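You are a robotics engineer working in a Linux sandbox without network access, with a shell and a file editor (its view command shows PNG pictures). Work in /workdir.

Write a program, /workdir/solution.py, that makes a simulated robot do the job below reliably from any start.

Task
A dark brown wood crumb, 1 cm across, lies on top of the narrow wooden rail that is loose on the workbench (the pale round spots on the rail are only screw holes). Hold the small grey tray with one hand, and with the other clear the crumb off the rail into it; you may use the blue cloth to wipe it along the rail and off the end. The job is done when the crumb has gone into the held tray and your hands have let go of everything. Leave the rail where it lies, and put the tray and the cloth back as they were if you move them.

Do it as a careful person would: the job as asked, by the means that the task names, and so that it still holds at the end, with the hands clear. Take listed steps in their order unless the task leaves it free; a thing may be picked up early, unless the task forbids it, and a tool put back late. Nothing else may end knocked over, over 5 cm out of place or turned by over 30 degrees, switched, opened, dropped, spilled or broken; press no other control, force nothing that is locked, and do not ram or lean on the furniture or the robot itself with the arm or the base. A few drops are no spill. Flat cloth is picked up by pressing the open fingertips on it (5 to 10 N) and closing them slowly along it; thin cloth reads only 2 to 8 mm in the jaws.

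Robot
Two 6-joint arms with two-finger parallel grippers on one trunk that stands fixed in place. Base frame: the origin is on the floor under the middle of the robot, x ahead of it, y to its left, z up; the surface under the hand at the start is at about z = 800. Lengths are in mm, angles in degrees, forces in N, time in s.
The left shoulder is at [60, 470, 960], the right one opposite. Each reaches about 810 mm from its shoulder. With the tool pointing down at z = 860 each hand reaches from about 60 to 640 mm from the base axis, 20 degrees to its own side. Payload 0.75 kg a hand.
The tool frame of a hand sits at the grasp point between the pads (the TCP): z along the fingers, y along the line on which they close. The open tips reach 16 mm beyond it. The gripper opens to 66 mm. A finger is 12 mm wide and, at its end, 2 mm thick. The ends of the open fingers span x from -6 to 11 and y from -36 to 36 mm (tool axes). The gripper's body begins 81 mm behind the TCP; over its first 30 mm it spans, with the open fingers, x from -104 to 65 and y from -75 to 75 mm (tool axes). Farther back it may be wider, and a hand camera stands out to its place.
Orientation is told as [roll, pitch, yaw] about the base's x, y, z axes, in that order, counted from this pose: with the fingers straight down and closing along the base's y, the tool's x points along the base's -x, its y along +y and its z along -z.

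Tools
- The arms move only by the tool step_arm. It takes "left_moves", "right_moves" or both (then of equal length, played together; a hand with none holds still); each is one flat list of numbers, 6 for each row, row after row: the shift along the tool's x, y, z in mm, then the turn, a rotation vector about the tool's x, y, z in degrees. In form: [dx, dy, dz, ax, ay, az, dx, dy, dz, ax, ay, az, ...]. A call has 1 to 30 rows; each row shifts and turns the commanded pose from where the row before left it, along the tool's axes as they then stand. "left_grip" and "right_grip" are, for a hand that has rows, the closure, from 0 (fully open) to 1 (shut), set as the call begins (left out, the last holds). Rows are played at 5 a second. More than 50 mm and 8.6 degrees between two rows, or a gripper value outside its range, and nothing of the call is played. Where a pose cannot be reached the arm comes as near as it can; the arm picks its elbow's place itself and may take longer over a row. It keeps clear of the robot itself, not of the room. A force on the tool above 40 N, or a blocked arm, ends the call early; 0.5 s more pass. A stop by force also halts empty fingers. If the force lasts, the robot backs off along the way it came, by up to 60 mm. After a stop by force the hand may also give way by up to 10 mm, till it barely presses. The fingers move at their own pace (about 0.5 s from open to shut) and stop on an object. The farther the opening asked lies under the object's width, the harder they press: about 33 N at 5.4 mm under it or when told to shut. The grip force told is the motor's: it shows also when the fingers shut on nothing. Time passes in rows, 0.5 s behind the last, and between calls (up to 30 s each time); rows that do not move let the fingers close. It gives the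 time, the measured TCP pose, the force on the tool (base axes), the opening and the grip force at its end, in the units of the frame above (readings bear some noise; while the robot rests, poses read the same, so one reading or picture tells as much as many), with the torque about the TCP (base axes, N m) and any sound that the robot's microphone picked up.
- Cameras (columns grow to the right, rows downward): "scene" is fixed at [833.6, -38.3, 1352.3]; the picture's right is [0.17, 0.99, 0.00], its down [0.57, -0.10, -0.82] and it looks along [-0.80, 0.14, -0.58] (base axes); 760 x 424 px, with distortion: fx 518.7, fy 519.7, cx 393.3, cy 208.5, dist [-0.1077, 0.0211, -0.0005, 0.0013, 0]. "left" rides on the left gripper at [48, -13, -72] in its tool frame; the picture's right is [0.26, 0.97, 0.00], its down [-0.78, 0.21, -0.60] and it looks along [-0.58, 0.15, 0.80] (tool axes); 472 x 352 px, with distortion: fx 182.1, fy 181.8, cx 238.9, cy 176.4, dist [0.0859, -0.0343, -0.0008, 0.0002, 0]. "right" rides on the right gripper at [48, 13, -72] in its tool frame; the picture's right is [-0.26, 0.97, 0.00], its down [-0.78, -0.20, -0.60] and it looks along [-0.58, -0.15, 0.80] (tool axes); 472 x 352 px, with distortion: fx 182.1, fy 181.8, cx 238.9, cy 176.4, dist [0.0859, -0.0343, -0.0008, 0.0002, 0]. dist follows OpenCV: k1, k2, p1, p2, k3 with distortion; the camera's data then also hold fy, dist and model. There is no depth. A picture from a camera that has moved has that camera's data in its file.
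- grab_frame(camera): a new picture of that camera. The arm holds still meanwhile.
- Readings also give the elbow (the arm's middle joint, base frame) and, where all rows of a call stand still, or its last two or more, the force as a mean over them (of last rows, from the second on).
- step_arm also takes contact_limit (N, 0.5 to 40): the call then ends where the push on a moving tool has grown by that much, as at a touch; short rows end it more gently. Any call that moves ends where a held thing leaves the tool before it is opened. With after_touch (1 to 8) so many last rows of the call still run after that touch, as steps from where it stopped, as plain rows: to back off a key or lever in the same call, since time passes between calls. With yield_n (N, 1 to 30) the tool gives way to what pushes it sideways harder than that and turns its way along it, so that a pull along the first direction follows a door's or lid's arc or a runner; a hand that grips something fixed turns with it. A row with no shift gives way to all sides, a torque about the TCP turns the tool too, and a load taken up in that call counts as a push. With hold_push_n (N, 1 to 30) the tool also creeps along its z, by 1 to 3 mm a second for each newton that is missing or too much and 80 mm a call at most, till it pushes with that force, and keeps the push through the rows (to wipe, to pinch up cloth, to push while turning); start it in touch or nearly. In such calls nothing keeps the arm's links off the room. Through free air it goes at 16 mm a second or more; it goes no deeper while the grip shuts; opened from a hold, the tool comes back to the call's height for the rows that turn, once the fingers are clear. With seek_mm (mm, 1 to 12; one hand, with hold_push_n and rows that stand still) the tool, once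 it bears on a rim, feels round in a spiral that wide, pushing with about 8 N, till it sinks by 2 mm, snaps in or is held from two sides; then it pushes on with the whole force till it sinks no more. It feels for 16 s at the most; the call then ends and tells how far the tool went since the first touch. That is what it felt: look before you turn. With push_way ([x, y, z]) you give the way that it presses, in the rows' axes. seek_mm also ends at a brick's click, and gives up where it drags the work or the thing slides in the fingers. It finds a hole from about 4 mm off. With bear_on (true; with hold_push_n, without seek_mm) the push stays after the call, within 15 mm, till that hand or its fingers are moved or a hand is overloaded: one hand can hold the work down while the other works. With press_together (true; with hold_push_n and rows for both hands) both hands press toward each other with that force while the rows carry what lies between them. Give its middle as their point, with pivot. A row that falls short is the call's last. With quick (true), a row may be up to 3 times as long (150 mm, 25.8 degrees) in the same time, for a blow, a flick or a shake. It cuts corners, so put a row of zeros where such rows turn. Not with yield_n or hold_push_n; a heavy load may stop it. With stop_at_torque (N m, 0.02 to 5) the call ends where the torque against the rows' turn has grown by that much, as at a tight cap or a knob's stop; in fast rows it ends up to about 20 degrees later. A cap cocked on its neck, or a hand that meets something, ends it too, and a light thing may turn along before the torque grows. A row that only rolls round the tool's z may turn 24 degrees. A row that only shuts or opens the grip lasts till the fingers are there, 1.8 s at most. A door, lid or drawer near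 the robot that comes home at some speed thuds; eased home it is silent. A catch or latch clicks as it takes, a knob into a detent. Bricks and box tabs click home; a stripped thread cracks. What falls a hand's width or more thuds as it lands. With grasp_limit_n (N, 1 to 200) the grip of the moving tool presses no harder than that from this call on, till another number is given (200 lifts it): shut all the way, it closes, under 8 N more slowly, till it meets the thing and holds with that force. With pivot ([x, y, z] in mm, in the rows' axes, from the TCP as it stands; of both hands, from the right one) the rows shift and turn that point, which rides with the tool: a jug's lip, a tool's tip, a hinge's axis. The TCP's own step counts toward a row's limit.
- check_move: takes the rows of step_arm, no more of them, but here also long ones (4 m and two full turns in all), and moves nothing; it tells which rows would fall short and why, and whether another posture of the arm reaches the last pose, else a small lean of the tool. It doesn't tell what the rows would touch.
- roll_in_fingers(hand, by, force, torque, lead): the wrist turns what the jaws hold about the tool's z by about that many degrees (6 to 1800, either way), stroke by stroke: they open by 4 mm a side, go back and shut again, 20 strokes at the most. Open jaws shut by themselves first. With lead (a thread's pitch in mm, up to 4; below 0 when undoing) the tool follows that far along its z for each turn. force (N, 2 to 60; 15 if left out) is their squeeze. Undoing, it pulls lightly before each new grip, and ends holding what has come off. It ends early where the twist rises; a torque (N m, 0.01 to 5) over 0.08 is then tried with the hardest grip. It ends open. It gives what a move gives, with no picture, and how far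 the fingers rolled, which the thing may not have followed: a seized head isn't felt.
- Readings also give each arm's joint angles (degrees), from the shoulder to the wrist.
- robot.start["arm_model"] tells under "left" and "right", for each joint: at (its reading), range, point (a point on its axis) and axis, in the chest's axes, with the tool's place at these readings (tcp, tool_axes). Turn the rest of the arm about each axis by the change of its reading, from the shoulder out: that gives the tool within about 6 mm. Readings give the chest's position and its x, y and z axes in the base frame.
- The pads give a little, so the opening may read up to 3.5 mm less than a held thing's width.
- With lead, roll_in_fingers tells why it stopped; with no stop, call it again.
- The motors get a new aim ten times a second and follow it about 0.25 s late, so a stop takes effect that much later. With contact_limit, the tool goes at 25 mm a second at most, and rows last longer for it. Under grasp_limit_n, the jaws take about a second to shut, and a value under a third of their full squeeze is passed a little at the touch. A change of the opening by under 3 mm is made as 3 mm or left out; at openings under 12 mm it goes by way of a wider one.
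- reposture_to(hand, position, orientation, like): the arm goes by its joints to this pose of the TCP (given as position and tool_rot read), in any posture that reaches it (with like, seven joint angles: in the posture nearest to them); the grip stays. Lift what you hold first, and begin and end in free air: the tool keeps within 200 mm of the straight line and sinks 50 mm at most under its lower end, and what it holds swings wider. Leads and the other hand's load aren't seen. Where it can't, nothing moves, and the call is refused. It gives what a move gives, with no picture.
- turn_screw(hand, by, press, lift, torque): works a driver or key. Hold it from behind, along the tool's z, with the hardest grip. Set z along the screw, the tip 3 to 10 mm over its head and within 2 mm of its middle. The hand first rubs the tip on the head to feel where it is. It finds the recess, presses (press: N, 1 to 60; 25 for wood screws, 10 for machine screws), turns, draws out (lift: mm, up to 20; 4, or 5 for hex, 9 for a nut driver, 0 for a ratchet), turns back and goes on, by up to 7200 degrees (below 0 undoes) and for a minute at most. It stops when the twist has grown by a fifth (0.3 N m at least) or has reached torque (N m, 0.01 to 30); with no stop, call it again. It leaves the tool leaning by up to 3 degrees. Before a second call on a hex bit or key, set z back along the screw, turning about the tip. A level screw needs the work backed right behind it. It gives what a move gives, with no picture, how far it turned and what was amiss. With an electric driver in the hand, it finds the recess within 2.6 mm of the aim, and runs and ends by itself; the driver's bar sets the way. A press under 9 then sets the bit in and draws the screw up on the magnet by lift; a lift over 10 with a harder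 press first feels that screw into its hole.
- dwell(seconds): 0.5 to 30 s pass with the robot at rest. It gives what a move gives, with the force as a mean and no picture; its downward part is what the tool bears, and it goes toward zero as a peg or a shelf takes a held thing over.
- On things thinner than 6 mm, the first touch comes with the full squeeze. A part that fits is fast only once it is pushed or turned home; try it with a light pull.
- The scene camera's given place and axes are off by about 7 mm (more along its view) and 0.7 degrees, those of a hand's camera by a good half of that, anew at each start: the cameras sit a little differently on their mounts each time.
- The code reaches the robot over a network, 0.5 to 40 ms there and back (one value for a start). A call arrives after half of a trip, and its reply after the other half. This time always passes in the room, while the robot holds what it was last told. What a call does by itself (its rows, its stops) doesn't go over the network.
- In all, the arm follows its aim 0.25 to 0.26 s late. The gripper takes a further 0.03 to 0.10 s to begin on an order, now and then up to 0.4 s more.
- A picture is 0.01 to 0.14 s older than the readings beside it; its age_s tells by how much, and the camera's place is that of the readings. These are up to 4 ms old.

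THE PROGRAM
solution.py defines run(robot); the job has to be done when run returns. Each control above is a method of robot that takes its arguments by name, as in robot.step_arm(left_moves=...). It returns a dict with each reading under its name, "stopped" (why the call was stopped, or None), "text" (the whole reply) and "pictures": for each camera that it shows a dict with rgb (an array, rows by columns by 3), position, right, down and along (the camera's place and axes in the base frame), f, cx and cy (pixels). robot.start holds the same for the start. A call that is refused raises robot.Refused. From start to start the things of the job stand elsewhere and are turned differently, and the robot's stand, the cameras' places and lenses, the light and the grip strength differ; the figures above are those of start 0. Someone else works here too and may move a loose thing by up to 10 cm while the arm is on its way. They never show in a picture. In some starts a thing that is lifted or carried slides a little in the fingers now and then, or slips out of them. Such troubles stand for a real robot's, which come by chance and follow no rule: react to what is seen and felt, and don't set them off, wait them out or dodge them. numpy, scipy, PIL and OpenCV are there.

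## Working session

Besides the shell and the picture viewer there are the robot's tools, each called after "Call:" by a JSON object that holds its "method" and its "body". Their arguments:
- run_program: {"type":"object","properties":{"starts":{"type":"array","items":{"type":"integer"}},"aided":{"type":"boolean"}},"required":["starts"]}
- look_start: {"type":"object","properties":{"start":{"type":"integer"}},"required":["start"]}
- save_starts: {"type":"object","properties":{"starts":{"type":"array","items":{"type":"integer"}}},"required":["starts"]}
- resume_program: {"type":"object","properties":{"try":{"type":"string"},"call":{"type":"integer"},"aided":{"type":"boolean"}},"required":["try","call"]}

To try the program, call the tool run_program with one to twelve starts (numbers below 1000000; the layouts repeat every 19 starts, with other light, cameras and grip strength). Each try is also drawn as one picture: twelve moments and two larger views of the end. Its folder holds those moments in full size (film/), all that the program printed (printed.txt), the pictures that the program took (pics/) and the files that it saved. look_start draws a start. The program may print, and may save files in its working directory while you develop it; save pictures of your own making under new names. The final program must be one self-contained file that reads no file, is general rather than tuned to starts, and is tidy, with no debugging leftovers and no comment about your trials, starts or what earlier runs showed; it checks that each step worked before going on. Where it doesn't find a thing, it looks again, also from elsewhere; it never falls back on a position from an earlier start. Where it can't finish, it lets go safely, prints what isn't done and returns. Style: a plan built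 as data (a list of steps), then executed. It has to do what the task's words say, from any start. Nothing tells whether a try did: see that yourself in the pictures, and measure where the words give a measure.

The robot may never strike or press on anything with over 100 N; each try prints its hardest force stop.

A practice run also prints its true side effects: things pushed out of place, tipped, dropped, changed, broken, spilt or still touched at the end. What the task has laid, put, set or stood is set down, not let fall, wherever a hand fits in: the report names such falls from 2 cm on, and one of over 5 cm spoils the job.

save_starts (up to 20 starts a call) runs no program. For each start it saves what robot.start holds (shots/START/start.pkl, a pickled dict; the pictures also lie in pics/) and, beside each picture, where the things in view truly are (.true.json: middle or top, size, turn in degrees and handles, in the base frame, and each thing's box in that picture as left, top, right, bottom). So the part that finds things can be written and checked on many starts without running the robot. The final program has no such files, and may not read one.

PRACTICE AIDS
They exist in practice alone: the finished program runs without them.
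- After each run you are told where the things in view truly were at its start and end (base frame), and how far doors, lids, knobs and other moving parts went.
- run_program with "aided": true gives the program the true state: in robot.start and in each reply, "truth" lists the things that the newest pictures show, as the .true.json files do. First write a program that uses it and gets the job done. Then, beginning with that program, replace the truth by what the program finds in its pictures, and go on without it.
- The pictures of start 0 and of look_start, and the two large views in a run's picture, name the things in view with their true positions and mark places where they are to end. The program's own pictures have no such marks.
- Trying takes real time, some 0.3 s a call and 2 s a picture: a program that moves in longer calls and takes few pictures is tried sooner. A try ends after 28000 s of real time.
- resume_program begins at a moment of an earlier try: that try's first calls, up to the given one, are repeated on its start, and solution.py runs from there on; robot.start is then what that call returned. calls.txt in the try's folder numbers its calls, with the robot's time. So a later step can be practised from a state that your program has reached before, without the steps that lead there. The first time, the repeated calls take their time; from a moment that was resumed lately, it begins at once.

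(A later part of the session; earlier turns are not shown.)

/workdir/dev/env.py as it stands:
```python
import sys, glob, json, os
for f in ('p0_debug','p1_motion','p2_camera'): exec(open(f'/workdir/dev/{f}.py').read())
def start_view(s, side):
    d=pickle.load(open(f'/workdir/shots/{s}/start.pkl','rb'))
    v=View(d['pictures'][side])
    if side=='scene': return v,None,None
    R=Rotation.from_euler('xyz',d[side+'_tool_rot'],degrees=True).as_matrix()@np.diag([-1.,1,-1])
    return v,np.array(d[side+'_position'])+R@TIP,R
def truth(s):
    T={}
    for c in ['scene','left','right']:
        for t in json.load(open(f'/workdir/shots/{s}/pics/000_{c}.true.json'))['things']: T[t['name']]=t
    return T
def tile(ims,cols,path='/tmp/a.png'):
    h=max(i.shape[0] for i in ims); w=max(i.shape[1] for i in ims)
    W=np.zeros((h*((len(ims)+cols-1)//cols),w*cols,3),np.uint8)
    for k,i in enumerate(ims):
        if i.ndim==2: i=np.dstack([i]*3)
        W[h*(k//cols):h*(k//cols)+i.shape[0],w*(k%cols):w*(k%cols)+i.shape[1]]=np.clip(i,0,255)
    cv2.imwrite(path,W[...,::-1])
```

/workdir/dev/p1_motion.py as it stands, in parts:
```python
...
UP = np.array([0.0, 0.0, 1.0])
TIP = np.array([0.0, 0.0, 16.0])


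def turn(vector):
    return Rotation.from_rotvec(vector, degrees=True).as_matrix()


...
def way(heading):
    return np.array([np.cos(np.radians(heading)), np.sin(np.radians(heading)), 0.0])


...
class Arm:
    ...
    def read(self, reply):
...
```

View /tmp/a.png

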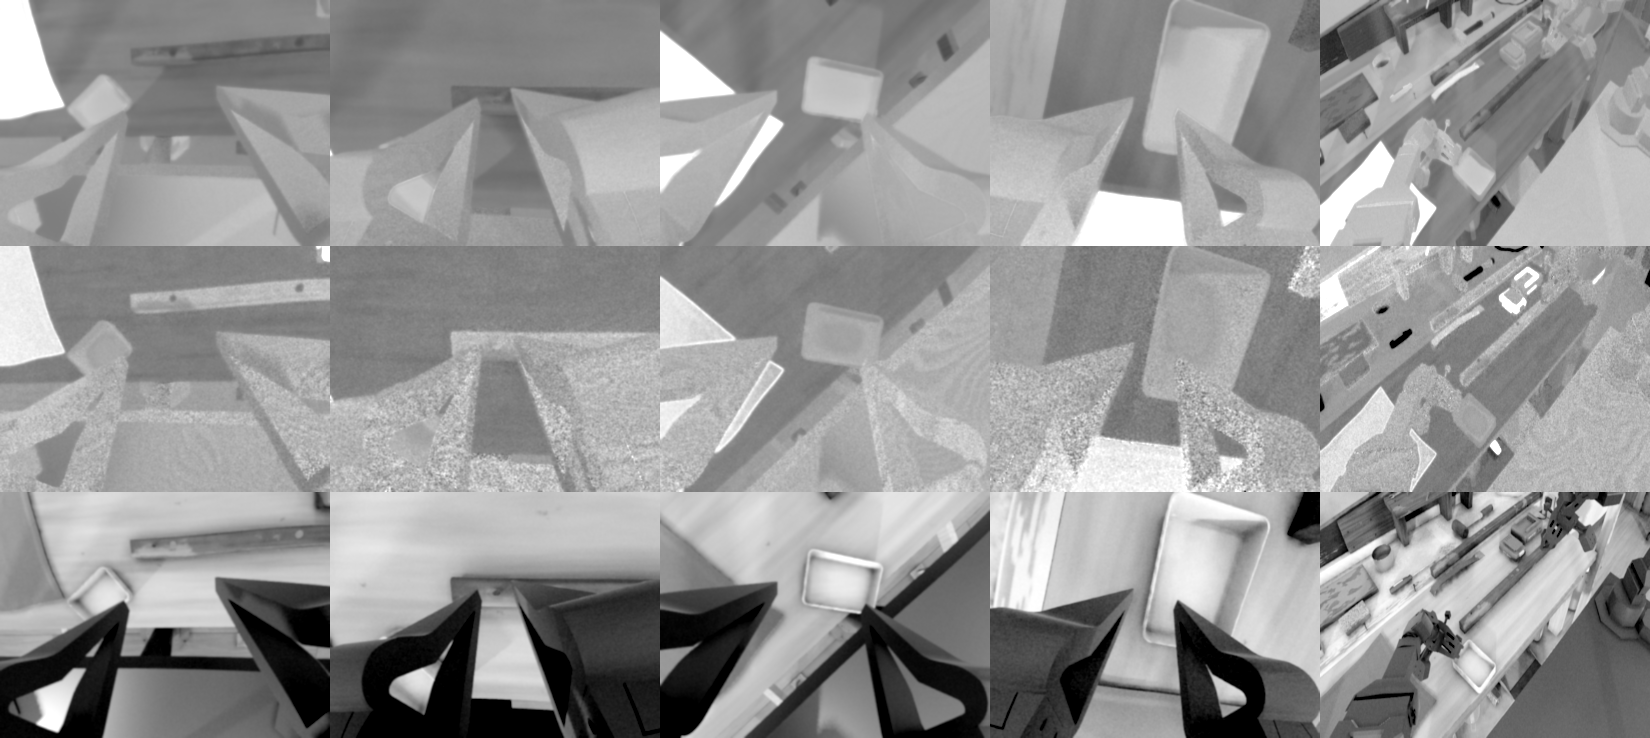

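```bash
cd /workdir
cat > dev/p2_camera.py <<'E'


# ---------------------------------------------------------------- pictures

def sample(image, pixels):
    grid = np.asarray(pixels, np.float32)
    shape = grid.shape[:-1]
    grid = grid.reshape(-1, shape[-1], 2)
    out = cv2.remap(np.asarray(image, np.float32), grid[..., 0], grid[..., 1], cv2.INTER_LINEAR, borderMode=cv2.BORDER_REPLICATE)
    return out.reshape(shape + image.shape[2:])


def plane_grid(centre, heading, along, across):
    """Points of a level grid: columns run along `heading`, rows across it."""
    return centre + along[None, :, None] * way(heading) + across[:, None, None] * way(heading + 90)


class View:
    """One picture with its camera's place, and its pixels sorted by colour relative to the bench."""

    def __init__(self, picture):
        self.rgb = np.asarray(picture["rgb"], np.float32)
        self.K = np.array([[picture["f"], 0, picture["cx"]], [0, picture.get("fy", picture["f"]), picture["cy"]], [0, 0, 1.0]])
        self.dist = np.array(picture.get("dist", np.zeros(5)), float)
        self.origin = np.array(picture["position"], float)
        self.axes = Rotation.from_matrix(np.array([picture[k] for k in ("right", "down", "along")], float)).as_matrix()
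        self.free = np.ones(self.rgb.shape[:2], np.uint8)
        self.sort_colours()

    def sort_colours(self):
        logs = np.log(cv2.GaussianBlur(self.rgb, (0, 0), 1.0) + 6.0)
        tones = np.dstack([logs[..., 2] - logs[..., 0], logs[..., 0] + logs[..., 2] - 2 * logs[..., 1], logs.mean(2)])
        spots = self.project(plane_grid(np.array([430.0, 0.0, BENCH_Z]), 0, np.arange(-200, 200, 5.0), np.arange(-500, 400, 5.0)))
        seen = sample(tones, spots)[self.inside(spots)]
        if len(seen) < 200:
            seen = tones[::4, ::4].reshape(-1, 3)
        seen = seen[seen[:, 2] > np.percentile(seen[:, 2], 95) - 0.6]
        seen = seen[seen[:, 0] < np.percentile(seen[:, 0], 5) + 0.35]
        self.bench_tone = np.median(seen[seen[:, 1] < np.percentile(seen[:, 1], 20) + 0.06], 0)
        self.blue, self.red, self.light = np.moveaxis(tones - self.bench_tone, 2, 0)
        red = cv2.GaussianBlur(self.red, (0, 0), 1.0)
        self.bench = (red < 0.05) & (self.blue < 0.28) & (self.light > -0.9)
        self.brown = (red >= 0.05) & (self.blue < 0.22) & (self.light < 0.1)
        self.grey = (self.blue > 0.28) & (self.blue < 0.95) & (self.light > -0.75)

    def project(self, points):
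        local = (np.asarray(points, float) - self.origin) @ self.axes.T
        depth = np.maximum(local[..., 2], 1e-3)
        x, y = local[..., 0] / depth, local[..., 1] / depth
        k1, k2, p1, p2, k3 = self.dist
        r2 = x * x + y * y
        gain = 1 + r2 * (k1 + r2 * (k2 + r2 * k3))
        u = self.K[0, 0] * (x * gain + 2 * p1 * x * y + p2 * (r2 + 2 * x * x)) + self.K[0, 2]
        v = self.K[1, 1] * (y * gain + p1 * (r2 + 2 * y * y) + 2 * p2 * x * y) + self.K[1, 2]
        return np.where((r2 < 3.2)[..., None], np.stack([u, v], -1), -1000.0)

    def slide_to(self, point, z):
        """The point at height z that is seen in the same direction as `point`."""
        ray = point - self.origin
        return self.origin + ray * (z - self.origin[2]) / ray[2]

    def inside(self, pixels):
        h, w = self.rgb.shape[:2]
        return (pixels[..., 0] > 2) & (pixels[..., 0] < w - 3) & (pixels[..., 1] > 2) & (pixels[..., 1] < h - 3)

    def shows(self, pixels):
        return self.inside(pixels) & (sample(self.free, pixels) > 0.99)

    def edges(self, signal, pixels, normals, reach):
        """Where `signal` drops most steeply along each normal, and by how much."""
        steps = np.arange(-reach, reach + 0.01, 0.25)
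        line = pixels[:, None] + normals[:, None] * steps[None, :, None]
        drop = sample(signal, line - normals[:, None]) - sample(signal, line + normals[:, None])
        best = drop.argmax(1)
        rows = np.arange(len(pixels))
        return line[rows, best], np.where((best > 0) & (best < len(steps) - 1), drop[rows, best], 0.0)


def outward_normals(pixels, ahead):
    tangents = ahead - pixels
    tangents /= np.maximum(np.linalg.norm(tangents, axis=-1, keepdims=True), 1e-9)
    return np.stack([-tangents[..., 1], tangents[..., 0]], -1)


class HandCamera:
    """A hand's camera. Its true seat on the hand is found from where the open fingertips show."""

    OUTLINE = np.array([[12.5, 9.2, -18.0], [8.4, 2.7, 0.0], [8.4, 0.0, 0.0], [-1.2, 0.0, 0.0], [-5.2, 0.0, -22.0]])
    PARTS = ([((-1.7, 9.0), (-0.3, 3.2), 0.5), ((-18.0, 29.0), (-0.5, 35.0), -85.0)],
             [((-10.0, 21.0), (8.0, 43.0), -38.0), ((-18.0, 30.0), (8.0, 48.0), -50.0), ((-18.0, 30.0), (0.0, 70.0), -85.0)])

    def __init__(self, arm):
        self.arm = arm
        first = View(arm.robot.start["pictures"][arm.side])
        self.mount_p, self.mount_R = arm.R.T @ (first.origin - arm.p), first.axes @ arm.R
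        self.shift = np.zeros(3)
        self.open_views = []
        self.place(first)

    def look(self):
        return self.place(View(self.arm.robot.grab_frame(camera=self.arm.side)["pictures"][self.arm.side]))

    def place(self, view):
        view.tool_R = view.axes.T @ self.mount_R
        view.tip = view.origin - view.tool_R @ self.mount_p
        view.width = self.arm.width
        if view.width > 60 and len(self.open_views) < 4:
            self.open_views.append(view)
            self.calibrate()
        view.origin = view.tip + view.tool_R @ (self.mount_p + self.shift)
        for side in (-1, 1):
            for part in self.PARTS:
                corners = np.array([[x, side * (y + view.width / 2), z] for xs, ys, z in part for x in xs for y in ys])
                mix = np.linspace(0, 1, 25)[:, None, None, None]
                pixels = view.project(view.tip + (corners[:, None] * mix + corners[None] * (1 - mix)).reshape(-1, 3) @ view.tool_R.T)
                cv2.fillConvexPoly(view.free, cv2.convexHull(pixels[pixels[:, 0] > -999].round().astype(np.int32)), 0)
        view.free = cv2.erode(view.free, np.ones((3, 3), np.uint8))
        return view

    def outline(self, view, shift):
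        points, ahead = [], []
        for side in (-1, 1):
            for i, n in ((0, 8), (2, 5), (3, 8)):
                a, b = (self.OUTLINE[i:i + 2] + [0, view.width / 2, 0]) * [1, side, 1]
                points.append(a + (b - a) * ((np.arange(n) + 0.7) / (n + 0.4))[:, None])
                ahead.append(points[-1] + (b - a) * side * 0.01)
        pixels, ahead = (view.project(view.origin + (np.vstack(P) - self.mount_p - shift[..., None, :]) @ view.tool_R.T) for P in (points, ahead))
        return pixels, outward_normals(pixels, ahead)

    def calibrate(self):
        back = self.mount_p / np.linalg.norm(self.mount_p)
        up = np.cross([0, 1, 0], back)
        across = np.arange(-11, 11.1, 1.0)
        shifts = np.stack(np.meshgrid(across, across, np.arange(-9, 9.1, 2.25)), -1).reshape(-1, 3) @ np.array([up, np.cross(back, up), back])
        score = 0
        for view in self.open_views:
            pixels, normals = self.outline(view, shifts)
            score = score + np.clip(sample(view.light, pixels + 2 * normals) - sample(view.light, pixels - 2 * normals), -0.3, 0.5).mean(1)
        shift = shifts[score.argmax()]
        for _ in range(2):
            found = []
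            for view in self.open_views:
                pixels, normals = self.outline(view, shift)
                found.append((view, normals) + view.edges(-np.exp(view.light), pixels, normals, 3.0))

            def misses(x):
                return np.concatenate([((self.outline(v, x)[0] - e) * n).sum(1)[s > 0.08] for v, n, e, s in found] + [x / 6.0])

            shift = least_squares(misses, shift, loss="soft_l1", f_scale=0.5).x
        self.shift = shift
E
cat > dev/p3_vision.py <<'E'


# ---------------------------------------------------------------- finding things

class Pose:
    """The tray's place: the middle of its underside, and its axes (long side, short side, up)."""

    def __init__(self, p, R):
        self.p, self.R = np.array(p, float), np.array(R, float)

    def at(self, local):
        return self.p + np.asarray(local, float) @ self.R.T

    def local(self, point):
        return (np.asarray(point, float) - self.p) @ self.R

    @property
    def heading(self):
        return np.degrees(np.arctan2(self.R[1, 0], self.R[0, 0]))


def tray_ring():
    """Points round the tray's rim, counter-clockwise from above, and the outward direction at each."""
    points, outward = [], []
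    half = TRAY[:2] / 2 - TRAY_CORNER
    for k, corner in enumerate(((1, 1), (-1, 1), (-1, -1), (1, -1))):
        centre = np.r_[half * corner, 0.0]
        for angle in 90 * k + np.array([20, 45, 70]):
            points.append(centre + TRAY_CORNER * way(angle))
            outward.append(way(angle))
        for run in np.arange(1.0, 2 * half[k % 2], 5.0):
            points.append(centre + TRAY_CORNER * way(90 * k + 90) + run * way(90 * k + 180))
            outward.append(way(90 * k + 90))
    return np.array(points), np.array(outward)


def tray_silhouette(view, pose):
    points, outward = tray_ring()
    rim, foot = points + UP * (TRAY[2] - 0.5), points - outward * TRAY_FLARE + UP * 1.5
    wall_seen = ((pose.local(view.origin) - rim) * (outward * TRAY[2] - UP * TRAY_FLARE)).sum(1) > 0
    return np.where(wall_seen[:, None], foot, rim), np.cross(UP, outward)


def fit_tray(view, guess, slack):
    """Fit the tray's outline to the picture. Returns the pose and the share of the outline that matched.

    `slack` is how far (mm) the guess may be off. Height and tilt are free too, since a hand's
    readings are off by some degrees."""
    gain = np.exp(view.bench_tone[0])
    signal = cv2.GaussianBlur(view.rgb[..., 2] - gain * view.rgb[..., 0], (0, 0), 0.8) / np.exp(view.bench_tone[2])
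    signal = np.where(view.blue > 1.0, 0.0, np.clip(signal, 0.0, 0.4))
    scale = view.K[0, 0] / np.linalg.norm(guess.p - view.origin)

    def moved(x):
        return Pose(guess.p + x[:3], turn(x[3:]) @ guess.R)

    x, share = np.zeros(6), 0.0
    for reach in (max(slack * scale, 4.0), max(slack * scale / 2, 3.0), 3.0, 2.5):
        pose = moved(x)
        points, tangents = tray_silhouette(view, pose)
        pixels = view.project(pose.at(points))
        normals = outward_normals(pixels, view.project(pose.at(points + 0.1 * tangents)))
        found, strength = view.edges(signal, pixels, normals, reach)
        shown = view.shows(pixels + 2 * normals) & view.shows(pixels - 2 * normals)
        use = shown & view.shows(found) & (strength > 0.04)
        if use.sum() < 15:
            return guess, 0.0

        def misses(x):
            off = ((view.project(moved(x).at(points[use])) - found[use]) * normals[use]).sum(1)
            return np.r_[off, x / [20.0, 20.0, 6.0, 2.5, 2.5, 20.0] * 0.5]

        fit = least_squares(misses, x, loss="cauchy", f_scale=reach / 4, x_scale=[2, 2, 2, 1, 1, 1])
        x, share = fit.x, (np.abs(fit.fun[:-6]) < 1.3).sum() / max(shown.sum(), 0.5 * len(points))
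    return moved(x), share


def find_tray(view, z=BENCH_Z):
    """Search the whole bench for the tray. Returns its pose, or None."""
    cell = 4.0
    grid = plane_grid(np.array([0.0, 0.0, z + TRAY[2] * 0.6]), 0, np.arange(120, 760, cell), np.arange(-400, 560, cell))
    pixels = view.project(grid)
    shown = view.shows(pixels)
    grey, bench = sample(view.grey, pixels) * shown, sample(view.bench, pixels) * shown
    span = np.arange(-26, 27) * cell
    best = np.full(grey.shape, -1.0), np.zeros(grey.shape)
    for heading in range(0, 180, 6):
        spots = plane_grid(np.zeros(3), -heading, span, span)
        beyond = np.maximum(np.abs(spots[..., 0]) - TRAY[0] / 2, np.abs(spots[..., 1]) - TRAY[1] / 2)
        inner, ring = beyond < 0, (beyond > 6) & (beyond < 24)
        score = (cv2.filter2D(grey - bench, -1, inner / inner.sum(), borderType=cv2.BORDER_CONSTANT)
                 + cv2.filter2D(0.5 * bench - 1.5 * grey, -1, ring / ring.sum(), borderType=cv2.BORDER_CONSTANT))
        best = np.maximum(best[0], score), np.where(score > best[0], heading, best[1])
    peak = np.unravel_index(best[0].argmax(), grey.shape)
    if best[0][peak] < 0.6:
        return None
    pose, share = fit_tray(view, Pose(np.r_[grid[peak][:2], z], turn(UP * best[1][peak])), 14.0)
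    log('find_tray', round(best[0][peak], 2), round(share, 2), pose.p, round(pose.heading, 1))
    return pose if share > 0.55 else None


class Rail:
    """The rail's top: a point on its middle line (the left end, if `end_seen`) and the heading to that end."""

    def __init__(self, end, heading, end_seen):
        self.end, self.heading, self.end_seen = end, heading, end_seen

    def at(self, back, across=0.0, up=0.0):
        return self.end - way(self.heading) * back + way(self.heading + 90) * across + UP * up

    def local(self, point):
        return -(point - self.end) @ way(self.heading), (point - self.end) @ way(self.heading + 90)


def find_rail(view, z=BENCH_Z):
    """The longest narrow brown strip that has bench on both sides. Returns a Rail, or None."""
    cell = 1.5
    grid = plane_grid(np.array([0.0, 0.0, z + RAIL[2] / 2]), 0, np.arange(220, 700, cell), np.arange(-700, 320, cell))
    pixels = view.project(grid)
    shown = view.shows(pixels)
    brown = ((sample(view.brown, pixels) > 0.5) & shown).astype(np.uint8)
    brown = cv2.morphologyEx(brown, cv2.MORPH_OPEN, np.ones((4, 4), np.uint8))
    brown = cv2.morphologyEx(brown, cv2.MORPH_CLOSE, np.ones((13, 5), np.uint8))
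    count, labels, stats, _ = cv2.connectedComponentsWithStats(brown)
    best, rail = 0.0, None
    for label in np.flatnonzero(stats[1:, cv2.CC_STAT_AREA] * cell ** 2 > 700) + 1:
        spots = grid[labels == label]
        centre = spots.mean(0)
        axis = np.linalg.eigh(np.cov(spots[:, :2].T))[1][:, 1]
        heading = np.degrees(np.arctan2(axis[1], axis[0])) % 180
        strip = measure_strip(view, centre, heading, np.ptp(spots @ way(heading)) / 2 + 40)
        if strip and strip[0] > best:
            best, rail = strip
    return rail


def measure_strip(view, centre, heading, half_length):
    """Straighten a brown strip by its two edges and find its left end. Returns (length, Rail), or None."""
    along, across = np.arange(-half_length, half_length, 1.0), np.arange(-55, 55.1, 0.5)
    for _ in range(2):
        pixels = view.project(plane_grid(centre, heading, along, across))
        shown = view.shows(pixels)
        brown, bench = sample(view.brown, pixels) * shown, sample(view.bench, pixels) * shown
        flank = np.r_[np.ones(14), np.zeros(15)][:, None] / 14
        rises, falls = (cv2.filter2D(bench, -1, k) * cv2.filter2D(brown, -1, k[::-1].copy()) for k in (flank, flank[::-1].copy()))
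        low, high = across[rises[:130].argmax(0)], across[90 + falls[90:].argmax(0)]
        good = (rises[:130].max(0) > 0.5) & (falls[90:].max(0) > 0.5) & (high - low > 22) & (high - low < 80)
        if good.sum() < 20:
            return None
        slope, offset = least_squares(lambda x: x[0] * along[good] + x[1] - (low + high)[good] / 2, [0.0, 0.0], loss="cauchy").x
        centre, heading = centre + way(heading + 90) * offset, heading + np.degrees(np.arctan(slope))
    core = np.abs(across) < 9
    seen = shown[core].mean(0) > 0.5
    wood = ndimage.binary_opening(seen & (brown[core].sum(0) > 0.5 * shown[core].sum(0)), np.ones(3))
    if not wood.any():
        return None
    last = np.flatnonzero(wood)[-1]
    beyond = slice(last + 2, last + 9)
    end_seen = last + 9 < len(along) and seen[beyond].all() and (sample(view.light, pixels)[core][:, beyond].mean() > -0.7)
    end = centre + way(heading) * (along[last] + 0.5)
    face_seen = (view.origin - end) @ way(heading) > 0
    edge = view.slide_to(end, end[2] + (-RAIL[2] / 2 if face_seen else RAIL[2] / 2))
    end = end + way(heading) * ((edge - end) @ way(heading)) + UP * RAIL[2] / 2
    return good.sum(), Rail(end, heading, bool(end_seen))


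def dark_spots(view, grid, cell, allowed):
    """Crumb-sized spots on a level grid that are darker than what lies round them, as (contrast, point), best first."""
    pixels = view.project(grid)
    shown = view.shows(pixels)
    light = sample(np.log(view.rgb.mean(2) + 6.0), pixels)

    def blurred(sigma):
        weight = cv2.GaussianBlur(shown.astype(np.float32), (0, 0), sigma / cell)
        return cv2.GaussianBlur(light * shown, (0, 0), sigma / cell) / np.maximum(weight, 1e-3), weight

    smooth, weight = blurred(1.5)
    rows, columns = np.indices(light.shape)
    around = []
    for angle in range(0, 360, 30):
        spot = np.stack([columns, rows], -1) + way(angle)[:2] * 8.0 / cell
        around.append(np.where(sample(weight, spot) > 0.6, sample(smooth, spot), np.inf))
    around = np.sort(around, 0)
    count = np.isfinite(around).sum(0)
    level = np.take_along_axis(around, (count // 4)[None], 0)[0]
    contrast = np.where(allowed & (weight > 0.8) & (count >= 7), level - smooth, 0.0)
    peaks = np.argwhere((contrast == ndimage.maximum_filter(contrast, int(12 / cell))) & (contrast > 0.03))
    spots = []
    for r, c in sorted(peaks, key=lambda rc: -contrast[tuple(rc)])[:4]:
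        near = np.hypot(rows - r, columns - c) * cell < 5.5
        mass = np.clip(smooth[r, c] + 0.6 * contrast[r, c] - smooth, 0, None) * near * shown
        spots.append((float(contrast[r, c]), (grid * mass[..., None]).sum((0, 1)) / mass.sum()))
    return spots


def crumbs_on_rail(view, rail):
    cell = 0.7
    along, across = np.arange(-RAIL[0], 60, cell), np.arange(-30, 30, cell)
    line = view.project(plane_grid(rail.end, rail.heading, along, np.zeros(1)))[0]
    along = along[view.inside(line)]
    if len(along) < 40:
        return []
    grid = plane_grid(rail.at(0, 0, CRUMB_HEIGHT / 2), rail.heading, along, across)
    allowed = (np.abs(across) < RAIL[1] / 2 - 2)[:, None] & (along < (-4 if rail.end_seen else 60))[None]
    allowed &= sample(view.blue, view.project(grid)) < 0.25
    return dark_spots(view, grid, cell, allowed)
E
python3 - <<'E'
s=open('/workdir/dev/p1_motion.py').read()
s=s.replace('''TIP = np.array([0.0, 0.0, 16.0])
''','''TIP = np.array([0.0, 0.0, 16.0])        # from the TCP to the point between the fingertips, in tool axes
BENCH_Z = 800.0
TRAY = np.array([130.0, 90.0, 32.0])
TRAY_CORNER, TRAY_FLARE = 10.0, 1.0
RAIL = np.array([641.0, 32.0, 38.0])
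CRUMB_HEIGHT = 5.0
''')
open('/workdir/dev/p1_motion.py','w').write(s)
s=open('/workdir/dev/env.py').read()
s=s.replace("'p2_camera')","'p2_camera','p3_vision')")
s+='''
def log(*a): LOG.append(a)
LOG=[]
class Fake:
    def __init__(s,start): s.start=start; s.q=[]
    def grab_frame(s,camera): return {'pictures':{camera:s.q.pop()}}
def rig(s):
    rb=Fake(pickle.load(open(f'/workdir/shots/{s}/start.pkl','rb')))
    return {h:HandCamera(Arm(rb,h)) for h in('left','right')}
def feed(cam,d):
    cam.arm.robot.q.append(d['pic']); cam.arm.width=d['width']; return cam.look()
def show(v,pts=(),sc=1,crop=None,mask=True):
    im=cv2.resize(np.clip(v.rgb*1.3,0,255),None,fx=sc,fy=sc,interpolation=cv2.INTER_CUBIC).clip(0,255).astype(np.uint8)
    if mask: cv2.drawContours(im,cv2.findContours(cv2.resize(v.free,None,fx=sc,fy=sc,interpolation=0),cv2.RETR_LIST,cv2.CHAIN_APPROX_NONE)[0],-1,(0,255,255),1)
    for P,col,r in pts:
        for u in v.project(np.atleast_2d(P)):
            cv2.circle(im,tuple(np.round(((u+.5)*sc-.5)*16).astype(int).tolist()),r*16,col,1,cv2.LINE_AA,4)
    if crop: im=im[int(crop[1]*sc):int(crop[3]*sc),int(crop[0]*sc):int(crop[2]*sc)]
    return im
'''
open('/workdir/dev/env.py','w').write(s)
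E
cat > /tmp/t.py <<'E'
exec(open('dev/env.py').read())
import time
ims=[]
for s in (3,4,6,9):
    C=rig(s); T=truth(s)
    for n in ('l_far','l_110','l_60','l_20'):
        d=pickle.load(open(f'runs/004_start{s}/{n}.pkl','rb')); t0=time.time(); v=feed(C['left'],d); t1=time.time()
        p=find_tray(v); t2=time.time()
        pts=[]
        if p is not None:
            print(s,n,C['left'].shift,'err',p.p-T['screw tray']['centre']+[0,0,16],round((p.heading-T['screw tray']['yaw']+90)%180-90,1),'tilt',np.degrees(p.R[:2,2]),LOG[-1][1:3],round(t1-t0,2),round(t2-t1,2))
            pts=[(p.at(tray_silhouette(v,p)[0]),(255,0,0),0)]
        else: print(s,n,None,LOG[-1:])
        if s in(4,6): ims.append(show(v,pts,0.9))
    for n in ('r_far','r_100','r_45','r_15'):
        d=pickle.load(open(f'runs/004_start{s}/{n}.pkl','rb')); v=feed(C['right'],d); t1=time.time()
        r=find_rail(v); t2=time.time(); pts=[]
        if r:
            cs=crumbs_on_rail(v,r)
            print(s,n,C['right'].shift,'err',r.end-T['aft toe rail']['centre']-[0,320.5,19],round(r.heading,1),r.end_seen,[(round(c,2),np.array(r.local(p)).round(1)) for c,p in cs],round(t2-t1,2),round(time.time()-t2,2))
            pts=[([r.at(b) for b in range(0,300,10)],(255,0,0),0)]+[(p,(0,255,0),7) for c,p in cs[:1]]
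        else: print(s,n,None)
        if s==9: ims.append(show(v,pts,0.9))
tile(ims,4)
E
python3 /tmp/t.py | sed 's/np.float64//g; s/array//g'
```

```text
3 l_far [-3.28 -1.07  1.93] err [ 17.42   8.41 -12.45] -0.8 tilt [-4.14 -3.82] ((1.2), (1.0)) 0.12 0.14
3 l_110 [-3.28 -1.04  1.87] err [ 9.41 -0.12 -4.74] -2.0 tilt [-5.09 -1.05] ((1.18), (1.0)) 0.15 0.14
3 l_60 [-3.28 -1.04  1.87] err [ 5.97  0.29 -7.63] -2.2 tilt [-4.98 -1.26] ((0.78), (0.9)) 0.01 0.15
3 l_20 [-3.28 -1.04  1.87] err [-0.71  2.79 -2.19] -6.6 tilt [3.81 1.05] ((0.71), (0.65)) 0.01 0.18
3 r_far [ 5.36  2.9  -8.24] err [-10.09   8.38   0.  ] 87.9 True [(0.36, ([52.7, -0.8])), (0.25, ([6.5, 5.4])), (0.2, ([172.2, -11.5])), (0.18, ([315.8, -10.3]))] 0.06 0.04
3 r_100 [ 5.3   2.91 -8.18] err [-7.17  4.73  0.  ] 88.9 True [(0.25, ([153. , -12.8])), (0.25, ([6.2, 4.8])), (0.25, ([165.1, -12.7])), (0.21, ([52.7, -1.8]))] 0.04 0.03
3 r_45 [ 5.3   2.91 -8.18] err [-5.65  1.53  0.  ] 89.9 True [(0.18, ([53.7, -2.6])), (0.17, ([ 71.7, -13.9])), (0.14, ([ 44.6, -14.7])), (0.13, ([ 86.1, -13.3]))] 0.03 0.02
3 r_15 [ 5.3   2.91 -8.18] err [-3.55 -1.    0.  ] 88.7 True [(0.33, ([52. , -2.6])), (0.07, ([19.1, -5.6])), (0.07, ([36.8, -2.1])), (0.06, ([35. , -6.2]))] 0.03 0.02
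4 l_far [3.29 4.98 2.82] err [-8.68  0.63  6.2 ] 0.5 tilt [-3.78 -4.96] ((1.23), (0.9)) 0.1 0.15
4 l_110 [3.29 4.96 2.79] err [-0.49  1.6  -0.31] 0.8 tilt [ 0.45 -0.27] ((1.25), (1.0)) 0.14 0.14
4 l_60 [3.29 4.96 2.79] err [-0.4   0.33 -0.21] 0.4 tilt [ 0.97 -0.42] ((0.97), (1.0)) 0.01 0.15
4 l_20 [3.29 4.96 2.79] err [-0.03 -0.17 -1.2 ] 0.2 tilt [ 1.46 -0.5 ] ((0.9), (1.0)) 0.01 0.14
4 r_far [-5.47 -1.28  2.79] err [ 6.96 19.82  0.  ] 84.9 True [(0.34, ([55.3,  0.8])), (0.26, ([6.9, 7.5])), (0.23, ([204.2, -11.2])), (0.22, ([197.3, -11.2]))] 0.04 0.04
4 r_100 [-5.47 -1.28  2.79] err [-0.66 10.82  0.  ] 85.6 True [(0.27, ([5.5, 6.8])), (0.21, ([52.9, -0. ])), (0.19, ([110.4, -10.9])), (0.18, ([ 32.1, -12.4]))] 0.03 0.02
4 r_45 [-5.47 -1.28  2.79] err [0.89 6.57 0.  ] 84.2 True [(0.25, ([52.5, -0.8])), (0.2, ([ 42.7, -13. ])), (0.15, ([ 60.3, -12.8])), (0.1, ([ 10.2, -11.1]))] 0.03 0.02
4 r_15 [-5.47 -1.28  2.79] err [5.33 3.96 0.  ] 80.0 True [(0.27, ([52.6, -1.2])), (0.2, ([ 33.4, -10.7])), (0.18, ([ 42.2, -11.7])), (0.16, ([18.5, -9.5]))] 0.03 0.02
6 l_far [4.59 2.08 1.11] err [-2.94 -5.42  4.49] 0.7 tilt [1.44 1.19] ((1.32), (0.94)) 0.1 0.14
6 l_110 [4.55 2.11 1.17] err [-0.8  -2.82  6.1 ] 0.5 tilt [1.62 1.42] ((1.4), (1.0)) 0.13 0.14
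6 l_60 [4.55 2.11 1.17] err [ 0.44 -1.97  5.21] 0.6 tilt [0.78 2.2 ] ((1.11), (1.0)) 0.01 0.15
6 l_20 [4.55 2.11 1.17] err [ 1.16 -0.73  4.16] 0.5 tilt [1.95 1.36] ((0.93), (0.98)) 0.01 0.15
6 r_far [-0.02 -1.59  0.09] err [-17.32  15.65   0.  ] 91.7 True [(0.35, ([52.8, -0.1])), (0.22, ([6.9, 6.2])), (0.18, ([317.9,  -9.9])), (0.17, ([202. , -10.4]))] 0.05 0.04
6 r_100 [-0.04 -1.57  0.12] err [-10.16   7.39   0.  ] 93.1 True [(0.27, ([167.6, -11.1])), (0.25, ([190.3, -10.6])), (0.25, ([6. , 4.9])), (0.23, ([184.2, -10.7]))] 0.04 0.03
6 r_45 [-0.04 -1.57  0.12] err [-9.77  3.2   0.  ] 94.3 True [(0.23, ([51.6, -1.7])), (0.18, ([ 47.5, -14.3])), (0.12, ([ 96. , -12.5])), (0.11, ([102.7, -13.4]))] 0.03 0.02
6 r_15 [-0.04 -1.57  0.12] err [-7.49  1.87  0.  ] 92.4 True [(0.24, ([51.9, -2.6])), (0.13, ([ 60.2, -11.7])), (0.1, ([ 39.2, -10.7])), (0.08, ([ 25.9, -12.6]))] 0.04 0.02
9 l_far [-0.64 -2.42 -1.24] err [-20.49  -2.58   7.65] 0.2 tilt [0.68 0.66] ((1.24), (0.88)) 0.1 0.14
9 l_110 [-0.67 -2.41 -1.28] err [-3.49 15.91 -7.84] 1.5 tilt [ 4.38 -1.55] ((1.29), (1.0)) 0.13 0.14
9 l_60 [-0.67 -2.41 -1.28] err [-0.33 12.97 -6.  ] 1.7 tilt [ 3.94 -0.93] ((1.05), (1.0)) 0.01 0.16
9 l_20 [-0.67 -2.41 -1.28] err [ 2.58 12.54 -6.77] 1.8 tilt [ 4.12 -1.58] ((0.98), (1.0)) 0.01 0.15
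9 r_far [-1.24 -2.25  4.03] err [-11.57 -12.33   0.  ] 88.5 True [(0.26, ([50.3, -1.5])), (0.24, ([5.5, 5.1])), (0.2, ([309.9,  -9.8])), (0.18, ([166.3, -10.9]))] 0.05 0.03
9 r_100 [-1.23 -2.25  4.02] err [-3.08 -8.65  0.  ] 88.6 True [(0.26, ([165.1, -11.4])), (0.25, ([6.1, 4.7])), (0.23, ([179. , -11.3])), (0.23, ([152.6, -11.5]))] 0.04 0.02
9 r_45 [-1.23 -2.25  4.02] err [  0.1 -11.7   0. ] 89.2 True [(0.27, ([ 49.8, -13.2])), (0.26, ([ 38.5, -13.8])), (0.23, ([ 25.4, -14. ])), (0.17, ([ 64.3, -12.7]))] 0.03 0.02
9 r_15 [-1.23 -2.25  4.02] err [  3.39 -12.48   0.  ] 87.8 True [(0.24, ([ 47.9, -12.6])), (0.21, ([ 36.8, -13.2])), (0.19, ([ 59.9, -12. ])), (0.14, ([ 19.2, -13.1]))] 0.03 0.02
```

View /tmp/a.png

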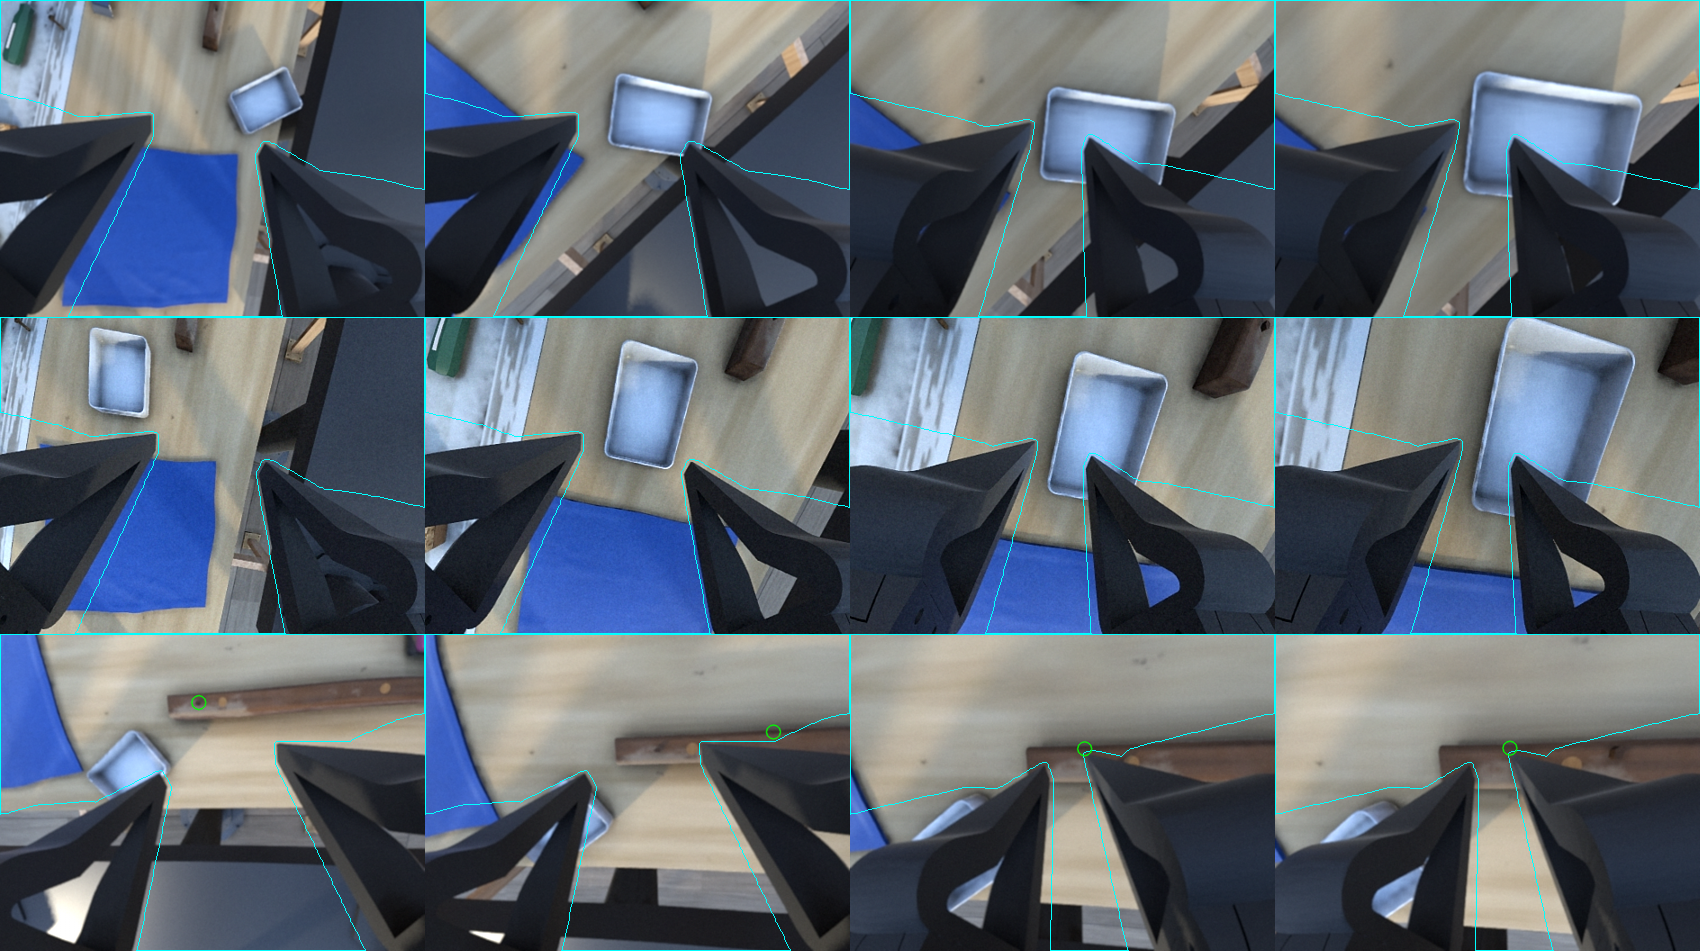

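```bash
cd /workdir; python3 - <<'E'
s=open('dev/p2_camera.py').read()
a=s.index("    PARTS = ("); b=s.index("    def __init__(self, arm)")
s=s[:a]+'''    PARTS = ([((-1.7, 9.0), (-0.3, 3.2), 0.5), ((-11.0, 21.5), (-0.5, 21.0), -52.0)],
             [((-11.0, 22.0), (-0.5, 22.0), -52.0), ((-13.0, 31.0), (-0.5, 23.0), -60.0), ((-18.0, 34.0), (-0.5, 28.0), -88.0)])

'''+s[b:]
open('dev/p2_camera.py','w').write(s)
s=open('dev/p3_vision.py').read()
a=s.index("def dark_spots")
s=s[:a]+'''def dark_spots(view, grid, cell, ground, allowed):
    """Crumb-sized spots on a level grid that are darker than the `ground` round them.

    Returns (contrast, point) pairs, the best first."""
    pixels = view.project(grid)
    shown = view.shows(pixels) & ground
    light = sample(np.log(view.rgb.mean(2) + 6.0), pixels)
    weight = cv2.GaussianBlur(shown.astype(np.float32), (0, 0), 1.4 / cell)
    smooth = cv2.GaussianBlur(light * shown, (0, 0), 1.4 / cell) / np.maximum(weight, 1e-3)
    rows, columns = np.indices(light.shape)
    around = []
    for angle in range(0, 360, 30):
        spot = np.stack([columns, rows], -1) + way(angle)[:2] * 8.0 / cell
        around.append(np.where(sample(weight, spot) > 0.5, sample(smooth, spot), np.inf))
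    lengthwise = np.minimum(around[0], around[6])
    count = np.isfinite(around).sum(0)
    level = np.minimum(np.take_along_axis(np.sort(around, 0), (count // 4)[None], 0)[0], lengthwise + 0.03)
    contrast = np.where(allowed & (weight > 0.7) & (count >= 6) & np.isfinite(lengthwise), level - smooth, 0.0)
    peaks = np.argwhere((contrast == ndimage.maximum_filter(contrast, int(14 / cell))) & (contrast > 0.03))
    spots = []
    for r, c in sorted(peaks, key=lambda rc: -contrast[tuple(rc)])[:4]:
        near = np.hypot(rows - r, columns - c) * cell < 5.5
        mass = np.clip(smooth[r, c] + 0.6 * contrast[r, c] - smooth, 0, None) * near * shown
        spots.append((float(contrast[r, c]), (grid * mass[..., None]).sum((0, 1)) / mass.sum()))
    return spots


def crumbs_on_rail(view, rail):
    cell = 0.7
    along, across = np.arange(-RAIL[0], 60, cell), np.arange(-30, 30, cell)
    along = along[view.inside(view.project(plane_grid(rail.end, rail.heading, along, np.zeros(1)))[0])]
    if len(along) < 40:
        return []
    grid = plane_grid(rail.at(0, 0, CRUMB_HEIGHT / 2), rail.heading, along, across)

    def within(margin):
        return (np.abs(across) < RAIL[1] / 2 - margin)[:, None] & (along < (-margin if rail.end_seen else 60))[None]

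    return dark_spots(view, grid, cell, within(0.5), within(3.0) & (sample(view.blue, view.project(grid)) < 0.25))
'''
open('dev/p3_vision.py','w').write(s)
s=open('dev/env.py').read()
s=s.replace("r*16,col,1,","max(r*16,8),col,1,")
open('dev/env.py','w').write(s)
E
python3 /tmp/t.py | sed 's/np.float64//g; s/array//g' | grep -e r_ -e "^3" | cut -d']' -f2- 
```

```text
 err [ 17.42   8.41 -12.45] -0.8 tilt [-4.14 -3.82] ((1.2), (1.0)) 0.1 0.15
 err [ 9.41 -0.12 -4.74] -2.0 tilt [-5.09 -1.05] ((1.18), (1.0)) 0.14 0.14
 err [ 5.9   0.19 -7.73] -2.2 tilt [-5.03 -1.14] ((0.79), (0.9)) 0.01 0.15
 err [-0.71  2.79 -2.19] -6.6 tilt [3.81 1.05] ((0.76), (0.63)) 0.01 0.18
 err [-10.09   8.38   0.  ] 87.9 True [(0.37, ([52.7, -0.8])), (0.12, ([6.1, 5.4])), (0.09, ([172.4, -11.6])), (0.07, ([90.2,  7.7]))] 0.05 0.04
 err [-7.14  4.15  0.  ] 88.8 True [(0.22, ([52. , -1.7])), (0.13, ([5. , 4.6])), (0.09, ([86.8,  6.7])), (0.05, ([152.1, -13.4]))] 0.04 0.03
 err [-4.56  1.36  0.  ] 88.3 True [(0.18, ([55.5, -4.4])), (0.07, ([194.8,   6.1])), (0.06, ([166.2, -14.3])), (0.05, ([202.8, -14. ]))] 0.04 0.02
 err [-4.89 -1.    0.  ] 90.6 True [(0.31, ([51.9, -2.4])), (0.09, ([19.3, -6.2])), (0.08, ([36.5, -2.3])), (0.08, ([35.2, -6.6]))] 0.03 0.02
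 err [ 6.98 19.94  0.  ] 84.8 True [(0.36, ([55.3,  0.9])), (0.11, ([6.8, 6.8])), (0.07, ([93. ,  9.2])), (0.06, ([176.4, -11.6]))] 0.05 0.03
 err [-0.66 10.82  0.  ] 85.6 True [(0.22, ([52.9,  0.1])), (0.12, ([4.8, 6.4])), (0.07, ([87.8,  9.2])), (0.07, ([ 98.3, -10.9]))] 0.04 0.02
 err [0.95 6.08 0.  ] 84.1 True [(0.26, ([51.8, -0.7])), (0.05, ([  7.3, -10.9]))] 0.03 0.02
 err [5.22 3.5  0.  ] 80.1 True [(0.28, ([51.7, -0.7])), (0.07, ([18.1, -9.7])), (0.06, ([ 32.2, -10.9]))] 0.03 0.02
 err [-17.32  15.65   0.  ] 91.7 True [(0.37, ([52.8, -0. ])), (0.09, ([6.7, 6.1])), (0.07, ([204.9,   8.8])), (0.07, ([157.4,   0.9]))] 0.04 0.04
 err [-10.19   7.62   0.  ] 93.1 True [(0.23, ([52.5, -1.2])), (0.13, ([5.9, 5.4])), (0.08, ([247.9,  -9.8])), (0.07, ([97.9, -5.3]))] 0.05 0.02
 err [-9.65  2.79  0.  ] 94.2 True [(0.24, ([51.2, -1.6])), (0.07, ([192.9,  -7.4])), (0.06, ([148.3,  -9.7])), (0.05, ([164.6,  -9.1]))] 0.04 0.02
 err [-7.67  2.18  0.  ] 92.6 True [(0.24, ([52. , -2.3])), (0.06, ([10.4, -4. ])), (0.05, ([39.2, -9.9])), (0.03, ([102.4, -14.1]))] 0.03 0.02
 err [-11.57 -12.33   0.  ] 88.5 True [(0.28, ([50.2, -1.4])), (0.1, ([5.3, 4.6])), (0.09, ([94.2, -9.2])), (0.07, ([165.7, -11.1]))] 0.04 0.03
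 err [-3.02 -8.51  0.  ] 88.5 True [(0.21, ([52.6, -1.7])), (0.12, ([6. , 4.8])), (0.07, ([165.5, -11.6])), (0.07, ([86.4,  7.6]))] 0.04 0.02
 err [  0.36 -11.36   0.  ] 88.8 True [(0.04, ([ 42.7, -13.3])), (0.04, ([ 87.5, -12.7])), (0.03, ([ 11.9, -14.1]))] 0.03 0.02
 err [  3.45 -12.54   0.  ] 87.6 True [(0.33, ([108. ,  -9.1])), (0.05, ([ 12.3, -13.1])), (0.04, ([47.9, -0.4]))] 0.03 0.01
```

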